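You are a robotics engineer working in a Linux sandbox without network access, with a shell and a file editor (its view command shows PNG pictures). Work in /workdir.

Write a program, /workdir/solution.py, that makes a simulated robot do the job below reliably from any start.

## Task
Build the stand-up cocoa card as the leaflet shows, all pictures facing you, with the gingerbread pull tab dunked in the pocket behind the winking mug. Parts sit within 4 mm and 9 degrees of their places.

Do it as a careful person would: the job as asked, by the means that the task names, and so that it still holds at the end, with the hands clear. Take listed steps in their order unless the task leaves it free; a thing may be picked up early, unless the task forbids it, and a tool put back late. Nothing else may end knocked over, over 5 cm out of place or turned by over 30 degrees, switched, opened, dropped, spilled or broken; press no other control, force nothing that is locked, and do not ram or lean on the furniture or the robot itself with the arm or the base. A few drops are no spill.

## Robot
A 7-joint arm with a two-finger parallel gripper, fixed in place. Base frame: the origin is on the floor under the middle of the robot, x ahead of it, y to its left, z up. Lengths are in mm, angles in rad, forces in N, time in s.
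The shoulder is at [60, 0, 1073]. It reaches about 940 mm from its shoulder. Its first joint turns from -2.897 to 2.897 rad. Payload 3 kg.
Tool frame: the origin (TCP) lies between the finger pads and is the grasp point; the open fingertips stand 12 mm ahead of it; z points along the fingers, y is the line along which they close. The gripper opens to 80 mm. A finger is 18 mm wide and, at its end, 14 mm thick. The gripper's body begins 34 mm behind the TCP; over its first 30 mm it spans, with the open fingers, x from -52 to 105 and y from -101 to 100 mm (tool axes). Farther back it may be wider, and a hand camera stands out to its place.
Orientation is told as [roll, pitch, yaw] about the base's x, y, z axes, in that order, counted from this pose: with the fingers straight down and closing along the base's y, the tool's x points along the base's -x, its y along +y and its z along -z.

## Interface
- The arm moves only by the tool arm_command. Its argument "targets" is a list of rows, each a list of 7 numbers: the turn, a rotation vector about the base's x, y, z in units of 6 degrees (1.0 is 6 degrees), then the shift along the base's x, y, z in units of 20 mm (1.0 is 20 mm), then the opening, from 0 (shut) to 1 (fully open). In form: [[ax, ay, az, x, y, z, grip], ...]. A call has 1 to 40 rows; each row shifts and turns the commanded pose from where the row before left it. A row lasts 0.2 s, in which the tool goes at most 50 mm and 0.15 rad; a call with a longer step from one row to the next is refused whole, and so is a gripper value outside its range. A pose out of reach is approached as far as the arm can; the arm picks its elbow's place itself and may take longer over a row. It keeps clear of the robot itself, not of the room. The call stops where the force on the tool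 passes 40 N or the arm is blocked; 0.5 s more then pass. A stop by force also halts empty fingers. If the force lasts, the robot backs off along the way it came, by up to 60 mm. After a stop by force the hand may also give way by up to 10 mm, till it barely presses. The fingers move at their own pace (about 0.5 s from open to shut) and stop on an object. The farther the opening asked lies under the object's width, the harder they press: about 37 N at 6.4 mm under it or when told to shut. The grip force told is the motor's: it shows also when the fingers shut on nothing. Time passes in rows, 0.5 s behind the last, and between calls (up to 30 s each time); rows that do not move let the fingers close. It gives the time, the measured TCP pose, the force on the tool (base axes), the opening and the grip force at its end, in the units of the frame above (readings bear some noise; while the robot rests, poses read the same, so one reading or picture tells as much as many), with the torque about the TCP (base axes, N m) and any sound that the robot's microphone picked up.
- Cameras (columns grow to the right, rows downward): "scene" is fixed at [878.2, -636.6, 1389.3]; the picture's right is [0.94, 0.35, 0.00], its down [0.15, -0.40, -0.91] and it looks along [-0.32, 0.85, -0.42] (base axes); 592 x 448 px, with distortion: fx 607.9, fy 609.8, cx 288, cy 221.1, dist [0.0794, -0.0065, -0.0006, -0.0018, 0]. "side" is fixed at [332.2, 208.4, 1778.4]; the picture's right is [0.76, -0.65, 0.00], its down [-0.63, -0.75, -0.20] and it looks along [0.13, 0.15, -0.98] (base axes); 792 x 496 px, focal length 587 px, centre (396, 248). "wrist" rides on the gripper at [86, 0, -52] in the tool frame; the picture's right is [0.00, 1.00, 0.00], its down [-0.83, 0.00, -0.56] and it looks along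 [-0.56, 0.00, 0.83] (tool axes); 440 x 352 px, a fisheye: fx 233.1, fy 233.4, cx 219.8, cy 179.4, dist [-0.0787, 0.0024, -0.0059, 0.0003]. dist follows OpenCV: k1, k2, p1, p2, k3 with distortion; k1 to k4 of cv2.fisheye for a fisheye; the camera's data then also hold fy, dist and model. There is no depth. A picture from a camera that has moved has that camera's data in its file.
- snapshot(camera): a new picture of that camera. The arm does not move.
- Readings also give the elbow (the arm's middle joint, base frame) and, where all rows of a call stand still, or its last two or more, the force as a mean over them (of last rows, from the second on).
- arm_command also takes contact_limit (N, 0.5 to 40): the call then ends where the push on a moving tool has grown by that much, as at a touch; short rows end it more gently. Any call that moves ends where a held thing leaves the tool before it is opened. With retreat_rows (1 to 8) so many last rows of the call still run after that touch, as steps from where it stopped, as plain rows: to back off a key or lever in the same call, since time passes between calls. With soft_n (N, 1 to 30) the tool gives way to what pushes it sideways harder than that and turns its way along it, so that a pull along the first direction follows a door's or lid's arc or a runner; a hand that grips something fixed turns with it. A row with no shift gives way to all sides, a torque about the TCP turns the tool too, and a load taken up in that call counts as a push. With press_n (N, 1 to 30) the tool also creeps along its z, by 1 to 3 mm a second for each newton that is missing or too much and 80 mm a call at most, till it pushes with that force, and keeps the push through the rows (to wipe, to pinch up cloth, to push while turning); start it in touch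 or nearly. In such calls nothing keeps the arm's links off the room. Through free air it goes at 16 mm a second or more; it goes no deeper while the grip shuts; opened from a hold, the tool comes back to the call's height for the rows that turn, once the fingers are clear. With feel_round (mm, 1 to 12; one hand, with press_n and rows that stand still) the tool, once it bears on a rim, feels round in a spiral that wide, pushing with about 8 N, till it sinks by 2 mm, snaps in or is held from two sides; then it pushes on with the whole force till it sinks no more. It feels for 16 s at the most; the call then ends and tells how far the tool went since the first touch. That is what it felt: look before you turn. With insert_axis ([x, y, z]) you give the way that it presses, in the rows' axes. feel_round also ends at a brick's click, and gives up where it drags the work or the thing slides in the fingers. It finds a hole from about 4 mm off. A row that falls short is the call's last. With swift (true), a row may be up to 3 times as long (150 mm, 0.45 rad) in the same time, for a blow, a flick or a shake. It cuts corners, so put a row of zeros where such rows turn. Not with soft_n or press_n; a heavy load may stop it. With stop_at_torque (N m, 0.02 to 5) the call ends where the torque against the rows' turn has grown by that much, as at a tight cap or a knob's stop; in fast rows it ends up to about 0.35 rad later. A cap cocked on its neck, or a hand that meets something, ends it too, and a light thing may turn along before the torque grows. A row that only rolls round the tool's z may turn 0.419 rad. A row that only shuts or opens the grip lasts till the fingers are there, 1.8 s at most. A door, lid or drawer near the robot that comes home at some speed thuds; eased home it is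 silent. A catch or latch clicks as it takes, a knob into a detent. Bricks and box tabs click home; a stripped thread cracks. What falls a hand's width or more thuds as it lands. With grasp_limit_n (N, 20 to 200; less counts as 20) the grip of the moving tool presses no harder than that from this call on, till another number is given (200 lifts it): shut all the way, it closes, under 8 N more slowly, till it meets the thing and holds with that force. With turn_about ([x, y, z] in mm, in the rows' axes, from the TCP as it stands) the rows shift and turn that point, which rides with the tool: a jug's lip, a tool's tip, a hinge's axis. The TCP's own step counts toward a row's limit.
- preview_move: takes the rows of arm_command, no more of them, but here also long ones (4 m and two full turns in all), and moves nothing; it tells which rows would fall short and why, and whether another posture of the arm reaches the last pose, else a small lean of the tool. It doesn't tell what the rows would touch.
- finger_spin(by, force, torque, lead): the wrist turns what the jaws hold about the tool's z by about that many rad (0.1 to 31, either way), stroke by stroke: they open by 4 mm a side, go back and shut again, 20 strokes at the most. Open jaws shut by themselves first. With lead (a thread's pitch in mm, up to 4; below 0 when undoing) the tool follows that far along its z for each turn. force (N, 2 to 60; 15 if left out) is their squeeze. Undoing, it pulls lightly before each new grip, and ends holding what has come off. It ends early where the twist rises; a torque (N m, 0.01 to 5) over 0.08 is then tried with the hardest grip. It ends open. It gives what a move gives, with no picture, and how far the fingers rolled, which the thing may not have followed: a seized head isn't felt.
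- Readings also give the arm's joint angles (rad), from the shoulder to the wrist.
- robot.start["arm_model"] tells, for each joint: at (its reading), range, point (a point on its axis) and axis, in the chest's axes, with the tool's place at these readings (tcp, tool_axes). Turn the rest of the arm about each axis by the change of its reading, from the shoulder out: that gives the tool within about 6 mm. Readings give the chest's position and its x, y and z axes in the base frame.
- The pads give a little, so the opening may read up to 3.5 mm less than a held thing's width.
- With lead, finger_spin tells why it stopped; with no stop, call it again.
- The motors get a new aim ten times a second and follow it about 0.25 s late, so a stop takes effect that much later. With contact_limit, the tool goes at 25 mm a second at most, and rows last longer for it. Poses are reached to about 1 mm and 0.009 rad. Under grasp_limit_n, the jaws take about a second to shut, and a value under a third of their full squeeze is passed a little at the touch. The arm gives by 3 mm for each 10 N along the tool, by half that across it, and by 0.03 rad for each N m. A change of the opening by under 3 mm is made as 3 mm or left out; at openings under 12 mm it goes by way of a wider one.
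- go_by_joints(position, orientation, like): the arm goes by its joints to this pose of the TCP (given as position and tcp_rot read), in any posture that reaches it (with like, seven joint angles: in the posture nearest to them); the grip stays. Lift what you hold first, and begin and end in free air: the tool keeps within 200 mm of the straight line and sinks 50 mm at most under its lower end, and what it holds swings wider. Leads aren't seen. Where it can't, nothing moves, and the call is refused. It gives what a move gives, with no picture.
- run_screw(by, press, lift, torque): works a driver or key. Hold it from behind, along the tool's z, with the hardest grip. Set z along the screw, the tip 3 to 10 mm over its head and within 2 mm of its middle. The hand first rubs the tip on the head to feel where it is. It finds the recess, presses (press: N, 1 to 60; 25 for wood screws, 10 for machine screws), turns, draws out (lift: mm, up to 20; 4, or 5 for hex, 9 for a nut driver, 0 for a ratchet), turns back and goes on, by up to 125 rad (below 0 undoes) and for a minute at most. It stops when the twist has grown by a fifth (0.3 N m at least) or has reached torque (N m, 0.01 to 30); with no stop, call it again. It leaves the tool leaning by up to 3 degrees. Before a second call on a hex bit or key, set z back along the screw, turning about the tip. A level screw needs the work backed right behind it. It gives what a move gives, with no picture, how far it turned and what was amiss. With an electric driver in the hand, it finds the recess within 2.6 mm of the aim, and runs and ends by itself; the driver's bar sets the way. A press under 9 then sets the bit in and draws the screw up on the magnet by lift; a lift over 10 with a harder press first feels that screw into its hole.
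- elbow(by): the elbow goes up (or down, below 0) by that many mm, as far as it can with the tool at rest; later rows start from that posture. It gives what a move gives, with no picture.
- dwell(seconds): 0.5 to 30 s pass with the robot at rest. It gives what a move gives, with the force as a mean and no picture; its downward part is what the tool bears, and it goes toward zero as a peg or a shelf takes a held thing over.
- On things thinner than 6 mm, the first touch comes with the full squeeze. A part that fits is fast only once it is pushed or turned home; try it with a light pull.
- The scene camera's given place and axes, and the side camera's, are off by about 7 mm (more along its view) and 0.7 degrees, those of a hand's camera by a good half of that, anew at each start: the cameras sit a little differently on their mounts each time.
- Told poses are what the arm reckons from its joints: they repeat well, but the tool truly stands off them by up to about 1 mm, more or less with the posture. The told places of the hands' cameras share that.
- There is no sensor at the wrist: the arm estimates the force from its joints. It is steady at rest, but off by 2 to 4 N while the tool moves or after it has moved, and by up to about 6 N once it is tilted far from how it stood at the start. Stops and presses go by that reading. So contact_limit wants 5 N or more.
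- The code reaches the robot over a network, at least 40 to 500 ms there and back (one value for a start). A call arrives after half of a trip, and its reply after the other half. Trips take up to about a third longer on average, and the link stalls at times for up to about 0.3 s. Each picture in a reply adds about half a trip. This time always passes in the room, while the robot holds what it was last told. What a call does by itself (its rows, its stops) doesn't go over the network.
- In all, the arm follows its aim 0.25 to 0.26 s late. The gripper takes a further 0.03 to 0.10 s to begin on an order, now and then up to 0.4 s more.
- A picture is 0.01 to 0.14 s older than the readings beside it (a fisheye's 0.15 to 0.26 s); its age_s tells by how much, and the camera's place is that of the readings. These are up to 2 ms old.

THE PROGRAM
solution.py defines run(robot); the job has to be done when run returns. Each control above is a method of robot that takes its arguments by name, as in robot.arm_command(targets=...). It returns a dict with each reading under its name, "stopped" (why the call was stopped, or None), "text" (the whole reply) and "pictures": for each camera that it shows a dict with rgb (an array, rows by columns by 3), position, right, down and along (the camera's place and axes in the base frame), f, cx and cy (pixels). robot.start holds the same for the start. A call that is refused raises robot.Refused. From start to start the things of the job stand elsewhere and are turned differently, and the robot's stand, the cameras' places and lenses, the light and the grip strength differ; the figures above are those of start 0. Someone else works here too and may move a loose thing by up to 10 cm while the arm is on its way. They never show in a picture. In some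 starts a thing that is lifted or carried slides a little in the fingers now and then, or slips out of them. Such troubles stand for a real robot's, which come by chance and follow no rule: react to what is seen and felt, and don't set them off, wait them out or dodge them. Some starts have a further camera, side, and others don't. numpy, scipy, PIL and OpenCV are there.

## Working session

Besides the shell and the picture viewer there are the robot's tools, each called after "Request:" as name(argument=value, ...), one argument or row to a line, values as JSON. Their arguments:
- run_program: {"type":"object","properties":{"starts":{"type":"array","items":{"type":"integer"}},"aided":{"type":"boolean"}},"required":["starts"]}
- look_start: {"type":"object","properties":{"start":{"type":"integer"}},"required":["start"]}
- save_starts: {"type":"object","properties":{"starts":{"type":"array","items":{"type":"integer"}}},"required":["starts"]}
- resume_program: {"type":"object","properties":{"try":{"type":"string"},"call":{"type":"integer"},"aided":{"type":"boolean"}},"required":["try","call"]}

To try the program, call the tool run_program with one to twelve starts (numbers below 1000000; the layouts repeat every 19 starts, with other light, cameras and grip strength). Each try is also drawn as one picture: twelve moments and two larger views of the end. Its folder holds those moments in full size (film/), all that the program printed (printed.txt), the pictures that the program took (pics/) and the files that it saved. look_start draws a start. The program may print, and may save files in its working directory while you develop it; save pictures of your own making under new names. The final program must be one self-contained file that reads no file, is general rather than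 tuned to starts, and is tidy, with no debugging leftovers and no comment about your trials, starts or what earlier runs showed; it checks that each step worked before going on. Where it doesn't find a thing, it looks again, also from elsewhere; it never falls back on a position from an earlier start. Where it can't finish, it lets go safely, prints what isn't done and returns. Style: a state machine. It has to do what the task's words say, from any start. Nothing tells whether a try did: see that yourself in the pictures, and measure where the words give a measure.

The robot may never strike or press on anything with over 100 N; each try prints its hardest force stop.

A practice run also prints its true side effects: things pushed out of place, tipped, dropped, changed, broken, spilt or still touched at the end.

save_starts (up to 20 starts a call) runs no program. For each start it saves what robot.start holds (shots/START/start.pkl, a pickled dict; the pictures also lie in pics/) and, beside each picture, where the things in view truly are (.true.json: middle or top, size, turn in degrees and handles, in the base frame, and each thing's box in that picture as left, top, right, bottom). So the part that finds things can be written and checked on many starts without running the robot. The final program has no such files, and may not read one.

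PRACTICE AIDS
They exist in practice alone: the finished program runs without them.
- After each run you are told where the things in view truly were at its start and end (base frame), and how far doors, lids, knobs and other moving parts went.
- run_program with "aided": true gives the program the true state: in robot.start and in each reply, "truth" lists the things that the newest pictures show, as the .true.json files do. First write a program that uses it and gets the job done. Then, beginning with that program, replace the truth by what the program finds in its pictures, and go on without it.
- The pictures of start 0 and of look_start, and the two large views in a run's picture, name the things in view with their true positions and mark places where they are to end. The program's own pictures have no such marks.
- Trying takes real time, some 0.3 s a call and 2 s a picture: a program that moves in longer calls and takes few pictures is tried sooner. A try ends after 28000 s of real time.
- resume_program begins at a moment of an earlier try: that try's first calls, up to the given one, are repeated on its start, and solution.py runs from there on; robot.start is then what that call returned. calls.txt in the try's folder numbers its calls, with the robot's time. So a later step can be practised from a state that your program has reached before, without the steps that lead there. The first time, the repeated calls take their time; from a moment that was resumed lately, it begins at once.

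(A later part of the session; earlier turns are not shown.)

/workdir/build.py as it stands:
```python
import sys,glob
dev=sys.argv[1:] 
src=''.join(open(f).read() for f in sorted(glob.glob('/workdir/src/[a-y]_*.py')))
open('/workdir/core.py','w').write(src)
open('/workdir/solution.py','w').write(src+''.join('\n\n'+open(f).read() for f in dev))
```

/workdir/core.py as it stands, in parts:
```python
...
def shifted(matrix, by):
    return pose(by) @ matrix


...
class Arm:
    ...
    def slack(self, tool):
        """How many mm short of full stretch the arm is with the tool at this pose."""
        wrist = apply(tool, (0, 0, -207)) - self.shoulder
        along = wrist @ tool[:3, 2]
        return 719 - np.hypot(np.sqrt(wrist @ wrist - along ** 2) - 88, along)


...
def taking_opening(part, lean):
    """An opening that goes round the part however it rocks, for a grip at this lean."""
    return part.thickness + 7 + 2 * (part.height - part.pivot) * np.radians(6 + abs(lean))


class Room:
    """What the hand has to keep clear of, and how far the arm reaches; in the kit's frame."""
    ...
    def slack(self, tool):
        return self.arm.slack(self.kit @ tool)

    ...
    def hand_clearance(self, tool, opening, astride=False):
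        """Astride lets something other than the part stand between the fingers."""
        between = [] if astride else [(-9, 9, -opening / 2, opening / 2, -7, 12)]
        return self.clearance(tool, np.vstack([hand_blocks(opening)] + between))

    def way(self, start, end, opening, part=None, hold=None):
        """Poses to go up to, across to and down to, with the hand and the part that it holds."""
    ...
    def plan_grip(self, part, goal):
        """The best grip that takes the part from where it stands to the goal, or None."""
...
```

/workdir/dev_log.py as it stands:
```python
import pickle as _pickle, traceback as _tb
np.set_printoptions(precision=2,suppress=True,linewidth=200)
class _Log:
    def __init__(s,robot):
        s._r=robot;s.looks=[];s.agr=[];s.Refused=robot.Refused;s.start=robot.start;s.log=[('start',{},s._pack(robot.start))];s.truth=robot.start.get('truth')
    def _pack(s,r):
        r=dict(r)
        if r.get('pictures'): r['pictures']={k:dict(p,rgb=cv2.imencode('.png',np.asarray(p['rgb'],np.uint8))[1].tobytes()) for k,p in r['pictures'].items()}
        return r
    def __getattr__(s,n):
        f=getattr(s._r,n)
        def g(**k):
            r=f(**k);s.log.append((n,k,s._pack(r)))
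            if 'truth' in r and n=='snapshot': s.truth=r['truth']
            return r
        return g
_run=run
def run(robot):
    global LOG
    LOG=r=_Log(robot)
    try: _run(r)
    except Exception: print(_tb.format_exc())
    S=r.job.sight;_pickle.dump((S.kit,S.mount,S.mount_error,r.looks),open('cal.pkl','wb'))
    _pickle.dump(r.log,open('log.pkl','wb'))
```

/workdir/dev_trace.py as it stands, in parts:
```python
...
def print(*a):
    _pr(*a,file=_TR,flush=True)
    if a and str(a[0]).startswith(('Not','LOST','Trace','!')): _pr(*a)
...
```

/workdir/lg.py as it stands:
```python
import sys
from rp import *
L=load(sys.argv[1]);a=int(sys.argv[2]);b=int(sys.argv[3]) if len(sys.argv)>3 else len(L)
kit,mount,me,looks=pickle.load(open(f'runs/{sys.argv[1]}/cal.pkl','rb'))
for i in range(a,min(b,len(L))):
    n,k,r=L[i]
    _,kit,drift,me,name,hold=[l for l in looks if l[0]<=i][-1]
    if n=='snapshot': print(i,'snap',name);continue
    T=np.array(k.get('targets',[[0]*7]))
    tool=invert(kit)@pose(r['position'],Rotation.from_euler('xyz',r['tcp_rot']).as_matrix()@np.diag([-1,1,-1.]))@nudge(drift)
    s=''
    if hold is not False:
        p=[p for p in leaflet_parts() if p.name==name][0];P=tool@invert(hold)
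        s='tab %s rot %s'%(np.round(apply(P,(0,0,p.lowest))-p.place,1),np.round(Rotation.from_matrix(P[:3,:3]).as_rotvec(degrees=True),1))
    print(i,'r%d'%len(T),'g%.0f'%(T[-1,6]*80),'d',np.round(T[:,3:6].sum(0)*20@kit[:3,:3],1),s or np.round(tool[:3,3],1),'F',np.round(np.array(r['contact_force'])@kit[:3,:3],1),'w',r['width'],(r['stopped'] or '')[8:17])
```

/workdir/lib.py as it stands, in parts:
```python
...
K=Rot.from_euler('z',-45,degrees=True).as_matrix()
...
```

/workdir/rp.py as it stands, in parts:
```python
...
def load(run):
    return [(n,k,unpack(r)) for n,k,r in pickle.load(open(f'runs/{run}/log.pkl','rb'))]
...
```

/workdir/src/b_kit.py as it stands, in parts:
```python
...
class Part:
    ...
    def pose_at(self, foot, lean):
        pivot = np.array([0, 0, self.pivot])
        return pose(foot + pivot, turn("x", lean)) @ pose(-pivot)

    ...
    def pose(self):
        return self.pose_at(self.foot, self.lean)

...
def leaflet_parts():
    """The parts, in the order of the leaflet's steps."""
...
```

```bash
cd /workdir && python3 - <<'E'
import json,glob,numpy as np
from rp import *
ref={'gingerbread man cutout':(289.5,-150),'gingerbread girl cutout':(184.6,-150),'speech bubble cutout':(289.5,-85),'folded greeting banner':(249.7,5),'snowflake cup cutout':(-200.6,-150),'dotted mug cutout':(-338.9,-70),'cream topped mug cutout':(-188.5,-70),'marshmallow cup cutout':(-331,-150)}
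for s in range(19):
    fs=glob.glob(f'shots/{s}/pics/*.true.json')+glob.glob(f'shots/{s}/*.true.json')
    O=[]
    for f in fs:
        T=json.load(open(f))
        T=T if isinstance(T,list) else T.get('things',T)
        O+=[(np.array(t['centre'])-[60,0,741])@K-[*ref[t['name']],0] for t in T if t['name'] in ref]
    st=pickle.load(open(f'shots/{s}/start.pkl','rb'))
    print(s,np.round(np.mean(O,axis=0)[:2]),st['chest position'],st['arm_model']['point'][1],list(st['pictures']))
E
cat > t13.py <<'E'
from rp import *
import sys
class A(Arm):
    def __init__(s): s.shoulder=np.array([60,0,1073.])
W=[(289.5,-150,13),(184.5,-85,13),(184.6,-150,13),(-200,-150,13),(-330,-150,13),(237,-150,13),(340,-85,13),(-185,-70,13),(-335,-70,13),(-258.5,-70,13),(237,-85,13),(289.5,-85,13),(-260,35,13),(250,5,22)]
def setup():
    parts=leaflet_parts()
    for p,w in zip(parts,W): p.foot=np.array(w,float)
    parts[12].lean=-5;parts[9].lean=-3;parts[10].lean=3
    return parts
def kit(U,V): return pose(np.array([60,0,741])+K@[U,V,0],K)
if __name__=='__main__':
  for U,V in eval(sys.argv[1]):
    print('==',U,V);parts=setup()
    for p in parts:
        t=time.time();R=Room(A(),kit(U,V),[q for q in parts if q is not p and not(p.rides and q.name=='backdrop')]);goal=np.array(p.place,float)
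        g=R.plan_grip(p,goal)
        if g is None: print('%-18s NONE %.1fs'%(p.name,time.time()-t))
        else:
            a,b=p.pose_at(p.foot,g.take_lean)@g.hold,p.pose_at(goal,g.put_lean)@g.hold
            w=R.way(shifted(a,(0,0,p.sunk+8)),shifted(b,(0,0,p.sunk+8)),2,p,g.hold)
            print('%-18s u %6.1f depth %4.1f tilt %3.0f leans %.1f %.1f clear %4.1f %4.1f slack %3.0f %3.0f  H %.0f %.1fs'%(p.name,g.hold[0,3],p.height-g.hold[2,3]+12,np.degrees(np.arcsin(g.hold[0,2])),g.take_lean,g.put_lean,R.hand_clearance(a,taking_opening(p,g.take_lean),p.rides),R.hand_clearance(b,p.thickness+8,p.rides),R.slack(a),R.slack(b),w[0][2,3],time.time()-t))
        p.foot=goal;p.lean=0
E
python3 t13.py "[(187,767),(37,767),(137,718),(188,668),(-13,567)]"
```

```text
0 [-12. 668.] [0.1, 0.1, 1072.8] [60.0, 0.0, 0.0] ['scene', 'wrist', 'side']
1 [138. 718.] [0.1, -0.0, 1073.0] [60.0, 0.0, 0.0] ['scene', 'wrist', 'side']
2 [ 88. 718.] [0.0, 0.1, 1073.1] [60.0, 0.0, 0.0] ['scene', 'wrist', 'side']
3 [188. 768.] [-0.1, -0.1, 1072.8] [60.0, 0.0, 0.0] ['scene', 'wrist', 'side']
4 [188. 668.] [-0.1, 0.1, 1073.0] [60.0, 0.0, 0.0] ['scene', 'wrist', 'side']
5 [-12. 668.] [0.2, -0.1, 1073.3] [60.0, 0.0, 0.0] ['scene', 'wrist', 'side']
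6 [ 38. 668.] [-0.2, 0.1, 1073.1] [60.0, 0.0, 0.0] ['scene', 'wrist', 'side']
7 [ 88. 718.] [0.1, -0.0, 1073.0] [60.0, 0.0, 0.0] ['scene', 'wrist', 'side']
8 [ 88. 618.] [-0.0, 0.0, 1072.8] [60.0, 0.0, 0.0] ['scene', 'wrist', 'side']
9 [-12. 718.] [-0.1, 0.1, 1072.9] [60.0, 0.0, 0.0] ['scene', 'wrist', 'side']
10 [ 38. 617.] [-0.1, -0.2, 1073.2] [60.0, 0.0, 0.0] ['scene', 'wrist', 'side']
11 [138. 568.] [-0.0, -0.0, 1073.1] [60.0, 0.0, 0.0] ['scene', 'wrist', 'side']
12 [ 38. 617.] [0.1, 0.0, 1073.0] [60.0, 0.0, 0.0] ['scene', 'wrist', 'side']
13 [188. 568.] [0.0, -0.0, 1072.9] [60.0, 0.0, 0.0] ['scene', 'wrist', 'side']
14 [ 88. 618.] [-0.1, 0.1, 1073.1] [60.0, 0.0, 0.0] ['scene', 'wrist', 'side']
15 [ 38. 768.] [-0.1, -0.1, 1073.1] [60.0, 0.0, 0.0] ['scene', 'wrist', 'side']
16 [ 38. 718.] [0.2, 0.1, 1073.1] [60.0, 0.0, 0.0] ['scene', 'wrist', 'side']
17 [138. 718.] [0.0, 0.0, 1073.1] [60.0, 0.0, 0.0] ['scene', 'wrist', 'side']
18 [ 38. 617.] [0.0, -0.2, 1073.1] [60.0, 0.0, 0.0] ['scene', 'wrist', 'side']
== 187 767
gingerbread man    u    0.0 depth  6.0 tilt   0 leans 4.0 0.0 clear  3.7  9.0 slack  36  65  H 108 3.0s
tree biscuit       u   -0.1 depth 16.0 tilt  12 leans 0.0 1.0 clear  4.1  2.9 slack  43  63  H 72 2.6s
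gingerbread girl   u    0.0 depth 13.0 tilt   0 leans 0.0 0.0 clear 10.9  4.0 slack  82  30  H 72 0.9s
snowflake cup      u    1.1 depth 15.0 tilt   0 leans 0.0 0.0 clear 12.0 11.0 slack 185  36  H 114 0.1s
marshmallow cup    u   -1.0 depth 15.0 tilt   0 leans 0.0 0.0 clear 12.0 11.0 slack 168  21  H 124 0.1s
left candy cane    u   -0.8 depth 17.0 tilt   0 leans 0.0 0.0 clear  6.1 12.0 slack  55  44  H 138 0.1s
right candy cane   NONE 1.6s
cream topped mug   u    1.2 depth 20.0 tilt   0 leans 0.0 0.0 clear 10.6 11.1 slack 107  16  H 158 0.1s
dotted mug         u   -1.9 depth 15.0 tilt   0 leans 0.0 2.0 clear 10.4  9.4 slack  90  13  H 163 0.3s
winking mug        u   -7.8 depth 24.0 tilt  18 leans 0.0 2.0 clear  5.9  4.8 slack  87   7  H 156 0.6s
pull tab           u   -1.8 depth 14.0 tilt  18 leans 0.0 3.0 clear 12.0 12.0 slack  33  14  H 185 0.4s
speech bubble      u   -9.5 depth 15.0 tilt  18 leans 1.0 4.0 clear 12.0  3.5 slack  14  12  H 186 1.6s
backdrop           u  -19.7 depth 14.0 tilt  12 leans 4.0 5.0 clear 12.0 12.0 slack  13  12  H 159 2.1s
banner             NONE 0.7s
== 37 767
gingerbread man    u    0.0 depth  6.0 tilt   0 leans 4.0 0.0 clear  3.7  9.0 slack 118  73  H 108 3.3s
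tree biscuit       u   -0.1 depth 16.0 tilt  12 leans 0.0 1.0 clear  4.1  2.9 slack  95  76  H 72 2.6s
gingerbread girl   u    0.0 depth 13.0 tilt   0 leans 0.0 0.0 clear 10.9  4.0 slack 146  66  H 72 0.9s
snowflake cup      u    1.1 depth 15.0 tilt   0 leans 0.0 0.0 clear 12.0 11.0 slack 164  48  H 114 0.1s
marshmallow cup    u   -1.0 depth 15.0 tilt   0 leans 0.0 0.0 clear 12.0 11.0 slack 119  46  H 124 0.1s
left candy cane    u   -0.8 depth 17.0 tilt   0 leans 0.0 0.0 clear  6.1 12.0 slack 128  46  H 138 0.1s
right candy cane   u   -0.8 depth 17.0 tilt   0 leans 0.0 0.0 clear  6.0 12.0 slack  25  37  H 158 0.1s
cream topped mug   u    1.2 depth 20.0 tilt   0 leans 0.0 0.0 clear 10.6 11.1 slack  91  22  H 158 0.1s
dotted mug         u    1.2 depth 15.0 tilt   0 leans 0.0 0.0 clear 10.4  9.4 slack  46  22  H 164 0.1s
winking mug        u   -1.4 depth 25.0 tilt   0 leans 0.0 0.0 clear  6.6 11.1 slack  68  14  H 154 0.1s
pull tab           u   -1.8 depth 15.0 tilt   0 leans 0.0 0.0 clear 12.0 12.0 slack  71  15  H 184 0.1s
speech bubble      u    0.0 depth 15.0 tilt   0 leans 0.0 1.0 clear 12.0 12.0 slack  49  17  H 186 0.1s
backdrop           u   29.6 depth 14.0 tilt  -6 leans 5.0 4.0 clear 12.0  8.1 slack  11  13  H 159 1.8s
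banner             u  -44.2 depth 14.0 tilt   6 leans 4.0 5.0 clear  6.0 12.0 slack  11  11  H 169 0.7s
== 137 718
gingerbread man    u    0.0 depth  6.0 tilt   0 leans 4.0 0.0 clear  3.7  9.0 slack 105 119  H 108 3.3s
tree biscuit       u   -0.1 depth 16.0 tilt  12 leans 0.0 1.0 clear  4.1  2.9 slack 108 119  H 72 2.6s
gingerbread girl   u    0.0 depth 13.0 tilt   0 leans 0.0 0.0 clear 10.9  4.0 slack 148  92  H 72 0.9s
snowflake cup      u    1.1 depth 15.0 tilt   0 leans 0.0 0.0 clear 12.0 11.0 slack 230  91  H 114 0.1s
marshmallow cup    u   -1.0 depth 15.0 tilt   0 leans 0.0 0.0 clear 12.0 11.0 slack 201  80  H 124 0.2s
left candy cane    u   -0.8 depth 17.0 tilt   0 leans 0.0 0.0 clear  6.1 12.0 slack 123  97  H 138 0.1s
right candy cane   u   -4.2 depth 16.0 tilt   0 leans 0.0 0.0 clear  7.0 12.0 slack  14  61  H 160 0.1s
cream topped mug   u    1.2 depth 20.0 tilt   0 leans 0.0 0.0 clear 10.6 11.1 slack 154  70  H 158 0.1s
dotted mug         u    1.2 depth 15.0 tilt   0 leans 0.0 0.0 clear 10.4  9.4 slack 126  61  H 164 0.1s
winking mug        u   -1.4 depth 25.0 tilt   0 leans 0.0 0.0 clear  6.6 11.1 slack 139  44  H 154 0.1s
pull tab           u   -1.8 depth 15.0 tilt   0 leans 0.0 0.0 clear 12.0 12.0 slack  71  45  H 184 0.1s
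speech bubble      u    0.0 depth 15.0 tilt   0 leans 0.0 0.0 clear 12.0 12.0 slack  42  36  H 186 0.1s
backdrop           u   -0.0 depth 15.0 tilt   0 leans 0.0 0.0 clear 12.0 12.0 slack  44  34  H 158 0.2s
banner             u  -44.2 depth 14.0 tilt   6 leans 1.0 0.0 clear  5.9 12.0 slack  13  45  H 170 0.2s
== 188 668
gingerbread man    u    0.0 depth  6.0 tilt   0 leans 4.0 0.0 clear  3.7  9.0 slack 110 161  H 108 3.3s
tree biscuit       u   -0.1 depth 16.0 tilt  12 leans 0.0 1.0 clear  4.1  2.9 slack 129 158  H 72 2.6s
gingerbread girl   u    0.0 depth 13.0 tilt   0 leans 0.0 0.0 clear 10.9  4.0 slack 163 122  H 72 0.9s
snowflake cup      u    1.1 depth 15.0 tilt   0 leans 0.0 0.0 clear 12.0 11.0 slack 283 132  H 114 0.1s
marshmallow cup    u   -1.0 depth 15.0 tilt   0 leans 0.0 0.0 clear 12.0 11.0 slack 264 115  H 124 0.1s
left candy cane    u   -0.8 depth 17.0 tilt   0 leans 0.0 0.0 clear  6.1 12.0 slack 133 141  H 138 0.1s
right candy cane   u   -0.8 depth 17.0 tilt   0 leans 0.0 0.0 clear  6.0 12.0 slack  18  88  H 158 0.1s
cream topped mug   u    1.2 depth 20.0 tilt   0 leans 0.0 0.0 clear 10.6 11.1 slack 205 113  H 158 0.1s
dotted mug         u    1.2 depth 15.0 tilt   0 leans 0.0 0.0 clear 10.4  9.4 slack 187  99  H 164 0.1s
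winking mug        u   -1.4 depth 25.0 tilt   0 leans 0.0 0.0 clear  6.6 11.1 slack 196  77  H 154 0.1s
pull tab           u   -1.8 depth 15.0 tilt   0 leans 0.0 0.0 clear 12.0 12.0 slack  85  78  H 184 0.1s
speech bubble      u    0.0 depth 15.0 tilt   0 leans 0.0 0.0 clear 12.0 12.0 slack  52  66  H 186 0.1s
backdrop           u   -0.0 depth 15.0 tilt   0 leans 0.0 0.0 clear 12.0 12.0 slack 100  72  H 158 0.2s
banner             u    0.0 depth 14.0 tilt   6 leans 1.0 0.0 clear  5.9 12.0 slack  12  86  H 170 0.1s
== -13 567
gingerbread man    u    0.0 depth  6.0 tilt   0 leans 4.0 0.0 clear  3.7  9.0 slack 313 265  H 108 3.4s
tree biscuit       u   -0.1 depth 16.0 tilt  12 leans 0.0 1.0 clear  4.1  2.9 slack 298 271  H 72 2.6s
gingerbread girl   u    0.0 depth 13.0 tilt   0 leans 0.0 0.0 clear 10.9  4.0 slack 347 268  H 72 0.9s
snowflake cup      u    1.1 depth 15.0 tilt   0 leans 0.0 0.0 clear 12.0 11.0 slack 332 244  H 114 0.1s
marshmallow cup    u   -1.0 depth 15.0 tilt   0 leans 0.0 0.0 clear 12.0 11.0 slack 260 247  H 124 0.1s
left candy cane    u   -0.8 depth 17.0 tilt   0 leans 0.0 0.0 clear  6.1 12.0 slack 328 237  H 138 0.1s
right candy cane   u   -0.8 depth 17.0 tilt   0 leans 0.0 0.0 clear  6.0 12.0 slack 220 241  H 158 0.1s
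cream topped mug   u    1.2 depth 20.0 tilt   0 leans 0.0 0.0 clear 10.6 11.1 slack 268 216  H 158 0.1s
dotted mug         u    1.2 depth 15.0 tilt   0 leans 0.0 0.0 clear 10.4  9.4 slack 197 222  H 164 0.1s
winking mug        u   -1.4 depth 25.0 tilt   0 leans 0.0 0.0 clear  6.6 11.1 slack 231 217  H 154 0.1s
pull tab           u   -1.8 depth 15.0 tilt   0 leans 0.0 0.0 clear 12.0 12.0 slack 274 219  H 184 0.1s
speech bubble      u    0.0 depth 15.0 tilt   0 leans 0.0 0.0 clear 12.0 12.0 slack 249 218  H 186 0.1s
backdrop           u   -0.0 depth 15.0 tilt   0 leans 0.0 0.0 clear 12.0 12.0 slack 146 197  H 158 0.2s
banner             u    0.0 depth 13.0 tilt   0 leans 0.0 0.0 clear  5.8 12.0 slack 181 193  H 170 0.1s
```

```bash
cd /workdir && python3 build.py dev_trace.py dev_log.py && python3 -c "import ast;ast.parse(open('solution.py').read())"
```

```text
(no output)
```

Request:
run_program(
  starts=[0,4,15,11],
  aided=true,
)

```text
start 0: the program ran to its end; ended at 684 s after 362 calls; force stops 0; side effects: none; picture: runs/017_start0/film.png
truly, at the start (base frame, mm): gingerbread man cutout middle [622.0, 170.0, 764.0], turned -45.0 degrees; tree biscuit cutout middle [595.0, 289.0, 767.0], turned -45.0 degrees; gingerbread girl cutout middle [548.0, 244.0, 766.0], turned -45.0 degrees; candy cane cutout middle [702.0, 182.0, 773.0], turned -45.0 degrees; snowflake cup cutout middle [275.0, 517.0, 770.0], turned -45.0 degrees; marshmallow cup cutout middle [183.0, 609.0, 770.0], turned -45.0 degrees; candy cane cutout middle [583.0, 209.0, 773.0], turned -45.0 degrees; cream topped mug cutout middle [340.0, 565.0, 777.0], turned -45.0 degrees; dotted mug cutout middle [234.0, 671.0, 773.0], turned -45.0 degrees; winking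 mug cutout middle [292.0, 619.0, 773.0], turned -45.0 degrees; speech bubble cutout middle [668.0, 216.0, 784.0], turned -45.0 degrees; gingerbread pull tab middle [629.0, 252.0, 784.0], turned -45.0 degrees; snowflake backdrop middle [362.0, 687.0, 795.0], turned -45.0 degrees; folded greeting banner middle [704.0, 308.0, 773.0], turned -45.0 degrees
truly, at the end (base frame, mm): gingerbread man cutout middle [447.0, 505.0, 765.0], turned -45.0 degrees; tree biscuit cutout middle [496.0, 456.0, 768.0], turned -45.0 degrees; gingerbread girl cutout middle [546.0, 406.0, 767.0], turned -45.0 degrees; candy cane cutout middle [585.0, 405.0, 788.0], turned -45.0 degrees; snowflake cup cutout middle [482.0, 508.0, 785.0], turned -45.0 degrees; marshmallow cup cutout middle [531.0, 460.0, 785.0], turned -45.0 degrees; candy cane cutout middle [446.0, 544.0, 788.0], turned -45.0 degrees; cream topped mug cutout middle [476.0, 552.0, 806.0], turned -45.0 degrees; dotted mug cutout middle [525.0, 504.0, 802.0], turned -45.0 degrees; winking mug cutout middle [576.0, 458.0, 802.0], turned -45.0 degrees; speech bubble cutout middle [604.0, 425.0, 813.0], turned -45.0 degrees; gingerbread pull tab middle [580.0, 458.0, 829.0], turned -45.0 degrees; snowflake backdrop middle [554.0, 512.0, 824.0], turned -45.0 degrees; folded greeting banner middle [518.0, 548.0, 867.0], turned -45.0 degrees; green project board middle [495.0, 453.0, 755.0], turned -45.0 degrees; stepped card base middle [524.0, 481.0, 762.0], turned -45.0 degrees

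start 4: the program ran to its end; ended at 607 s after 405 calls; force stops 0; side effects: none; picture: runs/017_start4/film.png
truly, at the start (base frame, mm): gingerbread man cutout middle [764.0, 28.0, 764.0], turned -45.0 degrees; tree biscuit cutout middle [736.0, 148.0, 767.0], turned -45.0 degrees; gingerbread girl cutout middle [689.0, 103.0, 766.0], turned -45.0 degrees; candy cane cutout middle [843.0, 41.0, 773.0], turned -45.0 degrees; snowflake cup cutout middle [417.0, 375.0, 770.0], turned -45.0 degrees; marshmallow cup cutout middle [325.0, 467.0, 770.0], turned -45.0 degrees; candy cane cutout middle [724.0, 68.0, 773.0], turned -45.0 degrees; cream topped mug cutout middle [482.0, 423.0, 777.0], turned -45.0 degrees; dotted mug cutout middle [376.0, 530.0, 773.0], turned -45.0 degrees; winking mug cutout middle [433.0, 478.0, 773.0], turned -45.0 degrees; speech bubble cutout middle [810.0, 74.0, 784.0], turned -45.0 degrees; gingerbread pull tab middle [771.0, 110.0, 784.0], turned -45.0 degrees; snowflake backdrop middle [503.0, 546.0, 795.0], turned -45.0 degrees; folded greeting banner middle [845.0, 166.0, 773.0], turned -45.0 degrees; green project board middle [636.0, 311.0, 755.0], turned -45.0 degrees; stepped card base middle [665.0, 339.0, 762.0], turned -45.0 degrees
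truly, at the end (base frame, mm): gingerbread man cutout middle [588.0, 364.0, 765.0], turned -45.0 degrees; tree biscuit cutout middle [637.0, 315.0, 768.0], turned -45.0 degrees; gingerbread girl cutout middle [687.0, 265.0, 767.0], turned -45.0 degrees; candy cane cutout middle [588.0, 402.0, 788.0], turned -45.0 degrees; snowflake cup cutout middle [625.0, 366.0, 785.0], turned -45.0 degrees; marshmallow cup cutout middle [672.0, 318.0, 785.0], turned -45.0 degrees; candy cane cutout middle [727.0, 263.0, 788.0], turned -45.0 degrees; cream topped mug cutout middle [540.0, 463.0, 748.0], turned 25.0 degrees; dotted mug cutout middle [667.0, 362.0, 802.0], turned -45.0 degrees; winking mug cutout middle [717.0, 317.0, 802.0], turned -45.0 degrees; speech bubble cutout middle [744.0, 279.0, 813.0], turned -45.0 degrees; gingerbread pull tab middle [723.0, 316.0, 829.0], turned -45.0 degrees; snowflake backdrop middle [696.0, 370.0, 824.0], turned -45.0 degrees; folded greeting banner middle [660.0, 407.0, 867.0], turned -45.0 degrees; green project board middle [637.0, 311.0, 755.0], turned -45.0 degrees; stepped card base middle [666.0, 340.0, 762.0], turned -45.0 degrees
! #210 cream topped mug CARRY -> SEARCH [-96.  -1. 159.]
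! #210 cream topped mug SEARCH -> GIVE_UP [-96.  -1. 159.]
Not done: the cream topped mug (it is lost).

start 15: the program ran to its end; ended at 698 s after 403 calls; force stops 0; side effects: none; picture: runs/017_start15/film.png
truly, at the start (base frame, mm): gingerbread man cutout middle [728.0, 205.0, 764.0], turned -45.0 degrees; tree biscuit cutout middle [701.0, 324.0, 767.0], turned -45.0 degrees; gingerbread girl cutout middle [654.0, 279.0, 766.0], turned -45.0 degrees; candy cane cutout middle [808.0, 218.0, 773.0], turned -45.0 degrees; snowflake cup cutout middle [382.0, 552.0, 770.0], turned -45.0 degrees; marshmallow cup cutout middle [289.0, 644.0, 770.0], turned -45.0 degrees; candy cane cutout middle [689.0, 244.0, 773.0], turned -45.0 degrees; cream topped mug cutout middle [447.0, 600.0, 777.0], turned -45.0 degrees; dotted mug cutout middle [340.0, 706.0, 773.0], turned -45.0 degrees; winking mug cutout middle [398.0, 655.0, 773.0], turned -45.0 degrees; speech bubble cutout middle [774.0, 251.0, 784.0], turned -45.0 degrees; gingerbread pull tab middle [735.0, 287.0, 784.0], turned -45.0 degrees; snowflake backdrop middle [468.0, 723.0, 795.0], turned -45.0 degrees; folded greeting banner middle [810.0, 343.0, 773.0], turned -45.0 degrees
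truly, at the end (base frame, mm): gingerbread man cutout middle [552.0, 542.0, 765.0], turned -45.0 degrees; tree biscuit cutout middle [600.0, 493.0, 768.0], turned -45.0 degrees; gingerbread girl cutout middle [651.0, 443.0, 767.0], turned -45.0 degrees; candy cane cutout middle [551.0, 580.0, 788.0], turned -45.0 degrees; snowflake cup cutout middle [587.0, 544.0, 785.0], turned -45.0 degrees; marshmallow cup cutout middle [635.0, 496.0, 785.0], turned -45.0 degrees; candy cane cutout middle [690.0, 442.0, 788.0], turned -45.0 degrees; cream topped mug cutout middle [581.0, 588.0, 806.0], turned -45.0 degrees; dotted mug cutout middle [629.0, 541.0, 802.0], turned -45.0 degrees; winking mug cutout middle [680.0, 496.0, 802.0], turned -45.0 degrees; speech bubble cutout middle [710.0, 460.0, 813.0], turned -45.0 degrees; gingerbread pull tab middle [684.0, 496.0, 829.0], turned -45.0 degrees; snowflake backdrop middle [660.0, 549.0, 824.0], turned -45.0 degrees; folded greeting banner middle [624.0, 584.0, 867.0], turned -45.0 degrees; green project board middle [601.0, 488.0, 755.0], turned -45.0 degrees; stepped card base middle [629.0, 518.0, 762.0], turned -45.0 degrees

start 11: the program ran to its end; ended at 604 s after 401 calls; force stops 0; side effects: none; picture: runs/017_start11/film.png
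truly, at the start (base frame, mm): gingerbread man cutout middle [658.0, -7.0, 764.0], turned -45.0 degrees; tree biscuit cutout middle [630.0, 112.0, 767.0], turned -45.0 degrees; gingerbread girl cutout middle [583.0, 67.0, 766.0], turned -45.0 degrees; candy cane cutout middle [737.0, 5.0, 773.0], turned -45.0 degrees; snowflake cup cutout middle [311.0, 340.0, 770.0], turned -45.0 degrees; marshmallow cup cutout middle [219.0, 432.0, 770.0], turned -45.0 degrees; candy cane cutout middle [618.0, 32.0, 773.0], turned -45.0 degrees; cream topped mug cutout middle [376.0, 388.0, 777.0], turned -45.0 degrees; dotted mug cutout middle [270.0, 494.0, 773.0], turned -45.0 degrees; winking mug cutout middle [327.0, 443.0, 773.0], turned -45.0 degrees; speech bubble cutout middle [704.0, 39.0, 784.0], turned -45.0 degrees; gingerbread pull tab middle [665.0, 75.0, 784.0], turned -45.0 degrees; snowflake backdrop middle [397.0, 511.0, 795.0], turned -45.0 degrees; folded greeting banner middle [739.0, 131.0, 773.0], turned -45.0 degrees; stepped card base middle [559.0, 304.0, 762.0], turned -45.0 degrees; green project board middle [530.0, 276.0, 755.0], turned -45.0 degrees
truly, at the end (base frame, mm): gingerbread man cutout middle [520.0, 257.0, 751.0], turned -45.0 degrees; tree biscuit cutout middle [531.0, 280.0, 768.0], turned -45.0 degrees; gingerbread girl cutout middle [581.0, 231.0, 767.0], turned -45.0 degrees; candy cane cutout middle [481.0, 368.0, 788.0], turned -45.0 degrees; snowflake cup cutout middle [518.0, 331.0, 785.0], turned -45.0 degrees; marshmallow cup cutout middle [273.0, 439.0, 742.0], turned -44.0 degrees; candy cane cutout middle [620.0, 229.0, 788.0], turned -45.0 degrees; cream topped mug cutout middle [513.0, 377.0, 806.0], turned -45.0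 degrees; dotted mug cutout middle [559.0, 328.0, 802.0], turned -45.0 degrees; winking mug cutout middle [610.0, 283.0, 802.0], turned -45.0 degrees; speech bubble cutout middle [640.0, 248.0, 813.0], turned -45.0 degrees; gingerbread pull tab middle [615.0, 283.0, 829.0], turned -45.0 degrees; snowflake backdrop middle [590.0, 335.0, 824.0], turned -45.0 degrees; folded greeting banner middle [554.0, 372.0, 867.0], turned -45.0 degrees; green project board middle [531.0, 276.0, 755.0], turned -45.0 degrees; stepped card base middle [559.0, 305.0, 762.0], turned -45.0 degrees
! #54 gingerbread man CARRY -> SEARCH [-50. -47. 107.]
! #54 gingerbread man SEARCH -> GIVE_UP [-50. -47. 107.]
! #127 marshmallow cup CARRY -> SEARCH [-243. -115.  124.]
! #127 marshmallow cup SEARCH -> GIVE_UP [-243. -115.  124.]
! #261 pull tab PUT -> PUT [ 54.  23. 165.]
! #346 banner HANG -> HANG [-52.  32. 162.]
! #376 banner CHECK -> SEARCH [-15.  34. 162.]
! #376 banner SEARCH -> GIVE_UP [-15.  34. 162.]
Not done: the gingerbread man (it is lost).
Not done: the marshmallow cup (it is lost).
Not done: the banner (it is lost).
```

```bash
cd /workdir && grep -E "^!|END|TOOK" runs/017_start0/trace.txt; echo; grep -n -B8 -A3 -E "^!" runs/017_start11/trace.txt | cut -c1-170; grep END runs/017_start11/trace.txt | tail -5
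```

```text
TOOK gingerbread man [ 0.5  0.  36. ] tilt 0 4.0 0.0 w 1.2 37.0
TOOK tree biscuit [ 0.5  0.  31.5] tilt 12 0.0 1.0 w 1.6 36.6
TOOK gingerbread girl [ 0.6  0.  31.4] tilt 0 0.0 0.0 w 1.6 36.8
TOOK snowflake cup [ 1.4  0.  37.8] tilt 0 0.0 0.0 w 1.6 36.9
TOOK marshmallow cup [-1.3  0.  38.6] tilt 0 0.0 0.0 w 1.6 37.3
TOOK left candy cane [-1.3  0.  43. ] tilt 0 0.0 0.0 w 2.5 37.0
TOOK right candy cane [-0.9  0.  42.8] tilt 0 0.0 0.0 w 2.5 37.1
TOOK cream topped mug [ 0.6  0.  48. ] tilt 0 0.0 0.0 w 2.5 36.8
TOOK dotted mug [ 2.   0.  43.2] tilt 0 0.0 0.0 w 1.6 37.0
TOOK winking mug [-1.4  3.1 34.8] tilt 0 0.0 0.0 w 8.1 26.7
TOOK pull tab [-1.7  0.  66.7] tilt 0 0.0 0.0 w 1.6 37.1
TOOK speech bubble [-0.1  0.  67.5] tilt 0 0.0 0.0 w 1.6 37.4
TOOK backdrop [ 0.2  0.  88.7] tilt 0 0.0 0.0 w 1.6 36.3
TOOK banner [-0.6  0.  19.3] tilt 0 0.0 0.0 w 6.2 34.7
END gingerbread man  [-71.4 -37.5  24. ] 0.0 0 [ 5. 44.]
END tree biscuit cut [ -2.1 -37.5  27. ] 0.0 0 [ 5. 49.]
END gingerbread girl [ 68.6 -37.5  26. ] 0.0 0 [ 5. 47.]
END candy cane cutou [ 96.9 -10.6  47. ] 0.0 0 [18. 76.]
END snowflake cup cu [-48.8 -10.6  44. ] 0.0 0 [18. 69.]
END marshmallow cup  [19.8 -9.9 44. ] 0.0 0 [18. 69.]
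END candy cane cutou [-99.7 -10.6  47. ] 0.0 0 [18. 76.]
END cream topped mug [-84.1  16.3  65. ] 0.0 0 [33. 98.]
END dotted mug cutou [-15.6  17.   61. ] 0.0 0 [33. 89.]
END winking mug cuto [53.  20.5 61. ] 0.0 3 [32. 90.]
END speech bubble cu [96.2 17.  72. ] 0.0 0 [ 33. 112.]
END gingerbread pull [55.9 23.3 88. ] 0.0 3 [ 48. 128.]
END snowflake backdr [-0.7 43.1 83. ] 0.0 0 [ 32. 134.]
END folded greeting  [-51.6  43.1 126. ] 0.0 0 [116. 136.]
END green project bo [ -0.7 -40.3  14. ] 0.0 0 [-11.  40.]
END stepped card bas [ 0.  0. 21.] 0.0 0 [ 0. 42.]

10-  #31 t41 [0.57] [251.3 -30.1 111.2] 
11-  #35 t49 [0.73 0.83] [-259.1   34.3  126.8] 
12-     lean backdrop 4.2
13-   steady backdrop -5.0
14-[289.4, 184.2, 184.6, -200.1, -330.1, 339.9, 237.1, -185.1, -335.0, -258.3, 237.5, 289.2, -260.4, 249.8] [ 2.46 -3.28  0.74  5.57  5.77  1.39]
15-  #47 t70 [0.76] [ 288.5 -154.7   63.9] stand true-est [ 1.1 -0.8 -0.9] yaw 0 tilt 0
16-     lean gingerbread man -0.7
17-TOOK gingerbread man [ 0.   0.  35.7] tilt 0 4.0 0.0 w 1.6 21.6
18:! #54 gingerbread man CARRY -> SEARCH [-50. -47. 107.]
19:! #54 gingerbread man SEARCH -> GIVE_UP [-50. -47. 107.]
20-  #57 t86 [0.83] [184.4 -85.3  70.2] stand true-est [ 1.  -1.5 -0.4] yaw 0 tilt 0
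21-     lean tree biscuit -0.3
22-TOOK tree biscuit [ 0.2  0.  31.8] tilt 12 0.0 1.0 w 1.9 22.3
--
43-     feel left 0.7  it sank and bears again, or is held from two sides; 
44-  #114 t168 [0.75 0.94] [-46.8 -11.8  94.9] stand true-est [ 1.3 -1.1 -0.4] yaw 0 tilt 0
45-     lean snowflake cup -0.7
46-  #117 t173 [0.89 0.88] [-48.6 -26.9 113.4] stand true-est [ 0.1 -2.  -0.4] yaw 0 tilt 0
47-     face snowflake cup [ 0.22 -0.13] 0.98
48-  #120 t178 [0.81] [-329.5 -149.    75.9] stand true-est [ 1.4 -0.9 -0.4] yaw 0 tilt 0
49-     lean marshmallow cup -0.2
50-TOOK marshmallow cup [-1.3  0.  37.8] tilt 0 0.0 0.0 w 1.9 22.1
51:! #127 marshmallow cup CARRY -> SEARCH [-243. -115.  124.]
52:! #127 marshmallow cup SEARCH -> GIVE_UP [-243. -115.  124.]
53-  #130 t193 [0.82] [337.9 -83.7  83.2] stand true-est [ 0.6 -2.  -0.9] yaw 0 tilt 0
54-     lean left candy cane 0.1
55-TOOK left candy cane [-0.3  0.  43. ] tilt 0 0.0 0.0 w 2.5 22.2
--
98-  #244 t358 [0.87 0.9 ] [ 54.8   0.4 130.4] stand true-est [-1.1  1.4 -0.8] yaw 0 tilt 3
99-     face winking mug [0.67 0.36] 0.95
100-  #247 t362 [0.85] [236.4 -83.4 105.2] stand true-est [-0.2 -4.6 -0.9] yaw 0 tilt 6
101-     lean pull tab 6.2
102-TOOK pull tab [-1.9  0.  66.8] tilt 0 0.0 0.0 w 1.9 21.8
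103-  #256 t376 [0.79 0.87] [ 56.3  19.9 165. ] HELD true-est [-0.3 -0.7 -1. ] yaw 0 tilt 0
104-     push left 28.8 STOP at [0.3 3. ]
105-     feel left 28.0 
106:! #261 pull tab PUT -> PUT [ 54.  23. 165.]
107-  #262 t399 [0.79 0.85] [ 53.6  23.3 164.5] HELD true-est [ 0.3  0.1 -0.6] yaw 0 tilt 0
108-     push left 28.2 STOP at [-0.2  2.8]
109-     feel left 0.2  it sank and bears again, or is held from two sides; 
--
134-TOOK banner [ 0.   0.  19.2] tilt 0 0.0 0.0 w 6.5 22.0
135-  #336 t514 [0.82 0.86] [-51.6  34.2 161.7] HELD true-est [ 0.7 -0.8 -0. ] yaw 0 tilt 0
136-     push left 13.1 STOP at [ 0.7 -9.1]
137-     push left 12.9 STOP at [ 0.2 -3.4]
138-     push left 27.9  at [-1.  16.4]
139-     push left 13.8  at [-0.3 16.2]
140-     push left 14.5  at [-0.4 -0.2]
141-     push left 27.3  at [-1.3 -0.1]
142:! #346 banner HANG -> HANG [-52.  32. 162.]
143-  #347 t530 [0.82 0.84] [-52.4  32.  161.9] HELD true-est [ 0.6 -0.8 -0.3] yaw 0 tilt 0
144-     push left 12.9 STOP at [  0.1 -13.7]
145-     push left -0.0  at [ 0.5 -6.3]
--
152-  #367 t561 [0.77 0.9 ] [-78.4  27.6 205.4] stand true-est [ 0.2 -8.8 -0.1] yaw 0 tilt 4
153-     face banner [ 0.   -6.94] 0.91
154-  #370 t566 [0.81 0.77] [-15.1  33.9 161.6] stand true-est [ 1.  -8.9 -0.1] yaw 0 tilt 4
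155-     lean backdrop 5.5
156-  #373 t571 [0.79 0.89] [-28.2  27.9 220.6] stand true-est [ 0.2 -8.6 -0.1] yaw 0 tilt 4
157-     face banner [ 0.   -8.21] 0.90
158-  #376 t576 [0.81 0.79] [-15.4  34.3 161.7] stand true-est [ 0.8 -8.5 -0.1] yaw 0 tilt 4
159-     lean backdrop 5.5
160:! #376 banner CHECK -> SEARCH [-15.  34. 162.]
161:! #376 banner SEARCH -> GIVE_UP [-15.  34. 162.]
162-  #378 t577 [0.8  0.81] [-15.4  34.2 161.9] 
163-     lean backdrop 5.5
164-  #381 t579 [0.78 0.82] [ 18.1  43.  155.4] 
END gingerbread pull [55.2 24.  88. ] 0.0 6 [ 48. 128.]
END snowflake backdr [ 0.7 43.1 83. ] 0.0 0 [ 32. 134.]
END folded greeting  [-50.9  43.8 126. ] 0.0 0 [116. 136.]
END green project bo [  0.7 -40.3  14. ] 0.0 0 [-11.  40.]
END stepped card bas [ 0.  0. 21.] 0.0 0 [ 0. 42.]
```

View /workdir/runs/017_start0/film.png

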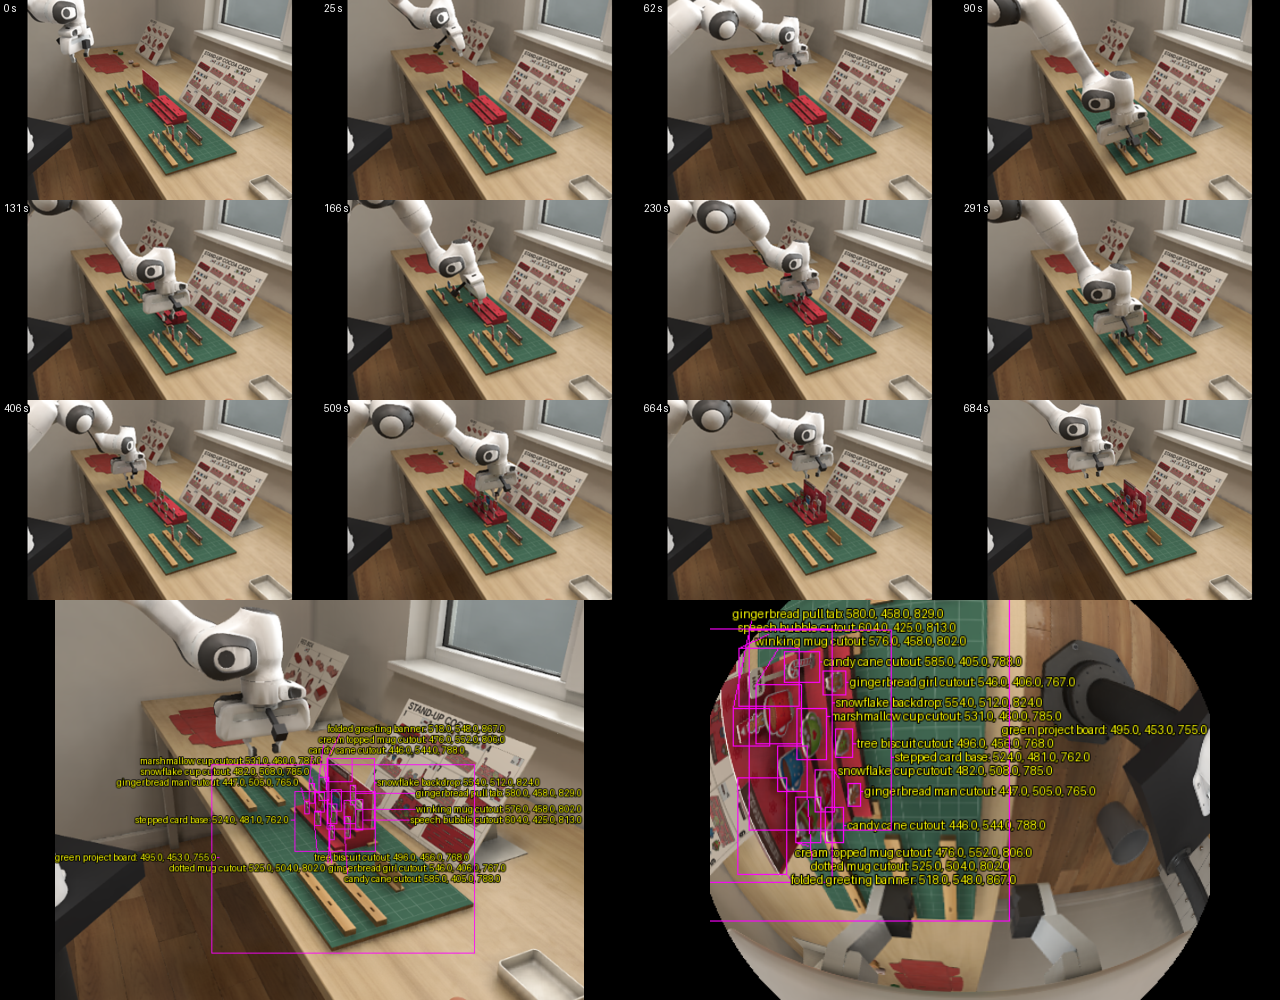

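```bash
cd /workdir && python3 lg.py 017_start11 48 56; python3 lg.py 017_start11 121 129; python3 lg.py 017_start4 203 212; python3 - <<'E'
from rp import *
for r,i in (('017_start11',54),('017_start11',127),('017_start4',210)):
    L=load(r);print(L[i][2]['text']);print(np.round(L[i][1]['targets'][0],2),len(L[i][1]['targets']))
E
grep END runs/017_start4/trace.txt | grep cream; grep END runs/017_start11/trace.txt | grep -E "man|marsh"; grep TOOK runs/017_start4/trace.txt | grep cream
```

```text
48 r2 g21 d [0.9 0.7 0.9] [ 289.4 -153.6   65. ] F [ 2.  -0.6 -1. ] w 20.5 
49 r5 g21 d [ -0.    1.1 -16. ] [ 289.4 -151.7   49.3] F [ 0.9 -1.5 -0.2] w 20.5 
50 r2 g21 d [-0.  -1.2 -0.4] [ 289.4 -153.1   48.5] F [ 0.7 -1.1 -0.7] w 20.5 
51 r4 g0 d [0. 0. 0.] [ 289.4 -153.5   48.5] F [ 0.7 -2.5 -0.7] w 1.6 
52 r8 g0 d [-0.  -1.2 17.5] [ 289.3 -154.2   66.8] F [ 0.9 -1.5 -2.2] w 1.6 
53 r3 g0 d [ 0.  -0.  41.3] [ 289.3 -154.4  107.6] F [ 2.1  0.5 -0.5] w 1.6 
54 r12 g0 d [-361.8  115.6    0. ] [-49.7 -46.5 107.3] F [ 2.3 -1.5 -1.7] w 0.0 in row 11
55 r8 g17 d [233.8 -38.5   0. ] [184.4 -85.  107.1] F [-1.1  0.4 -0.3] w 17.1 
121 r2 g19 d [-1.6 -1.   0.1] [-331.4 -149.7   75.8] F [2.1 0.1 0.3] w 18.9 
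122 r7 g19 d [  0.   0. -25.] [-331.1 -150.4   50.6] F [ 1.5  0.4 -0.1] w 18.9 
123 r2 g19 d [-0.   0.4  0.4] [-330.9 -150.2   50.8] F [1.2 0.4 0. ] w 18.9 
124 r4 g0 d [0. 0. 0.] [-331.4 -150.3   50.8] F [ 0.6 -1.3 -0.6] w 1.9 
125 r7 g0 d [ 0.   0.  17.5] [-331.  -149.2   68.1] F [ 0.9 -1.5 -1.1] w 1.9 
126 r3 g0 d [ 0.   0.  55.2] [-330.8 -149.5  123.7] F [ 1.9 -0.6  0.3] w 1.9 
127 r12 g0 d [349.7 138.1   0. ] [-242.7 -114.5  123.6] F [ 0.8  0.6 -1.2] w 0.0 in row 3:
128 r18 g20 d [581.9  29.5   0. ] [338.7 -84.6 122.8] F [ 0.7 -0.3 -0.7] w 20.1 
203 r2 g22 d [  0.   0. -26.] [-182.2  -71.1   90.6] F [ 1.   3.  -0.6] w 21.9 
204 snap cream topped mug
205 r2 g22 d [-1.1  1.1  0.5] [-183.5  -70.4   91.6] F [0.4 0.2 0.4] w 21.9 
206 r8 g22 d [  0.   0. -30.] [-183.4  -69.9   61.8] F [ 0.2 -0.5  2.3] w 21.9 
207 r4 g0 d [0. 0. 0.] [-183.3  -70.5   61.7] F [-0.3 -2.8  0.7] w 2.5 
208 r7 g0 d [ 0.   0.  17.5] [-183.   -70.2   79.6] F [ 1.3  0.9 -0.1] w 2.5 
209 r4 g0 d [ 0.   0.  80.2] [-183.7  -70.2  158.8] F [ 1.7 -0.4  0. ] w 2.5 
210 r5 g0 d [106.4  84.7   0. ] [-96.4  -0.8 159.2] F [-0.   0.6  0.8] w 0.0 in row 4:
211 r9 g20 d [-237.3  -69.2    0. ] [-334.9  -70.5  159.6] F [-0.4  1.6  1.2] w 19.9 
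t: 80.6
position: [490.8, 307.1, 849.1]
tcp_rot: [-0.005, 0.0, 2.351]
contact_force: [0.6, -2.7, -1.7]
wrist_torque: [0.33, 0.1, -0.17]
width: 0.0
finger_force: 17.0
joint angles: [-0.175, 0.449, 0.759, 2.274, -0.557, 0.6, -1.346]
elbow: [257.9, 22.9, 1332.1]
joints allow a turn about the tool's z of: [4.538, -2.618]
chest position: [-0.0, -0.1, 1073.1]
chest axes: [[1.0, -0.0001, -0.0001], [0.0001, 1.0, 0.0], [0.0001, 0.0, 1.0]]
heard: thud
stopped in row 11: the held thing left the tool; the commanded pose is now the measured one
[-0.04  0.05  0.   -0.79  1.53  0.    0.  ] 12
t: 187.3
position: [306.2, 396.4, 865.4]
tcp_rot: [0.0, -0.007, 2.358]
contact_force: [1.0, -0.2, -1.2]
wrist_torque: [0.09, 0.16, 0.0]
width: 0.0
finger_force: 17.7
joint angles: [-0.091, 0.309, 1.042, 2.491, -0.513, 0.55, -0.979]
elbow: [202.2, 58.8, 1361.0]
joints allow a turn about the tool's z of: [3.316, -3.142]
chest position: [-0.0, -0.0, 1073.1]
chest axes: [[1.0, -0.0001, 0.0], [0.0001, 1.0, 0.0], [0.0, 0.0, 1.0]]
stopped in row 3: the held thing left the tool; the commanded pose is now the measured one
[-0.   -0.    0.    1.57 -0.68  0.    0.  ] 12
t: 315.6
position: [597.1, 407.7, 899.6]
tcp_rot: [0.002, -0.007, 2.356]
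contact_force: [0.4, 0.4, 0.8]
wrist_torque: [-0.15, -0.01, 0.14]
width: 0.0
finger_force: 33.0
joint angles: [0.164, 0.661, 0.567, 1.688, -0.419, 0.92, -1.461]
elbow: [298.0, 84.9, 1279.9]
joints allow a turn about the tool's z of: [4.189, -2.443]
chest position: [-0.2, 0.1, 1073.0]
chest axes: [[1.0, -0.0001, 0.0001], [0.0001, 1.0, 0.0], [-0.0001, 0.0, 1.0]]
heard: thud
stopped in row 4: the held thing left the tool; the commanded pose is now the measured one
[-0.01  0.   -0.01  1.69 -0.19  0.    0.  ] 5
END cream topped mug [-176.1   -2.1    7. ] 70.0 82 [-4. 18.]
END gingerbread man  [  6.4 -61.5  10. ] 0.0 63 [ 0. 20.]
END marshmallow cup  [-297.  -107.5    1. ] 1.0 90 [0. 2.]
TOOK cream topped mug [ 1.4  0.  48.7] tilt 0 0.0 0.0 w 2.5 43.1
```

```bash
cd /workdir && ls runs/017_start4 runs/017_start4/film | head -40; ls runs | tr '\n' ' '
```

```text
runs/017_start4:
cal.pkl
calls.txt
film
film.png
log.pkl
pics
printed.txt
solution.py
trace.txt

runs/017_start4/film:
00_0s.png
01_22s.png
02_58s.png
03_84s.png
04_108s.png
05_153s.png
06_192s.png
07_272s.png
08_339s.png
09_423s.png
10_585s.png
11_607s.png
002_start6 003_start0 004_start0 005_start0 006_start0 007_start11 007_start13 007_start16 007_start2 007_start3 007_start9 008_start11 008_start9 009_start11 009_start9 010_start11 010_start13 010_start16 010_start9 011_start11 011_start13 012_start13 013_start13 014_start11 014_start13 014_start9 015_start0 015_start1 015_start2 015_start4 015_start5 015_start6 015_start7 015_start8 016_start1 017_start0 017_start11 017_start15 017_start4 
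```

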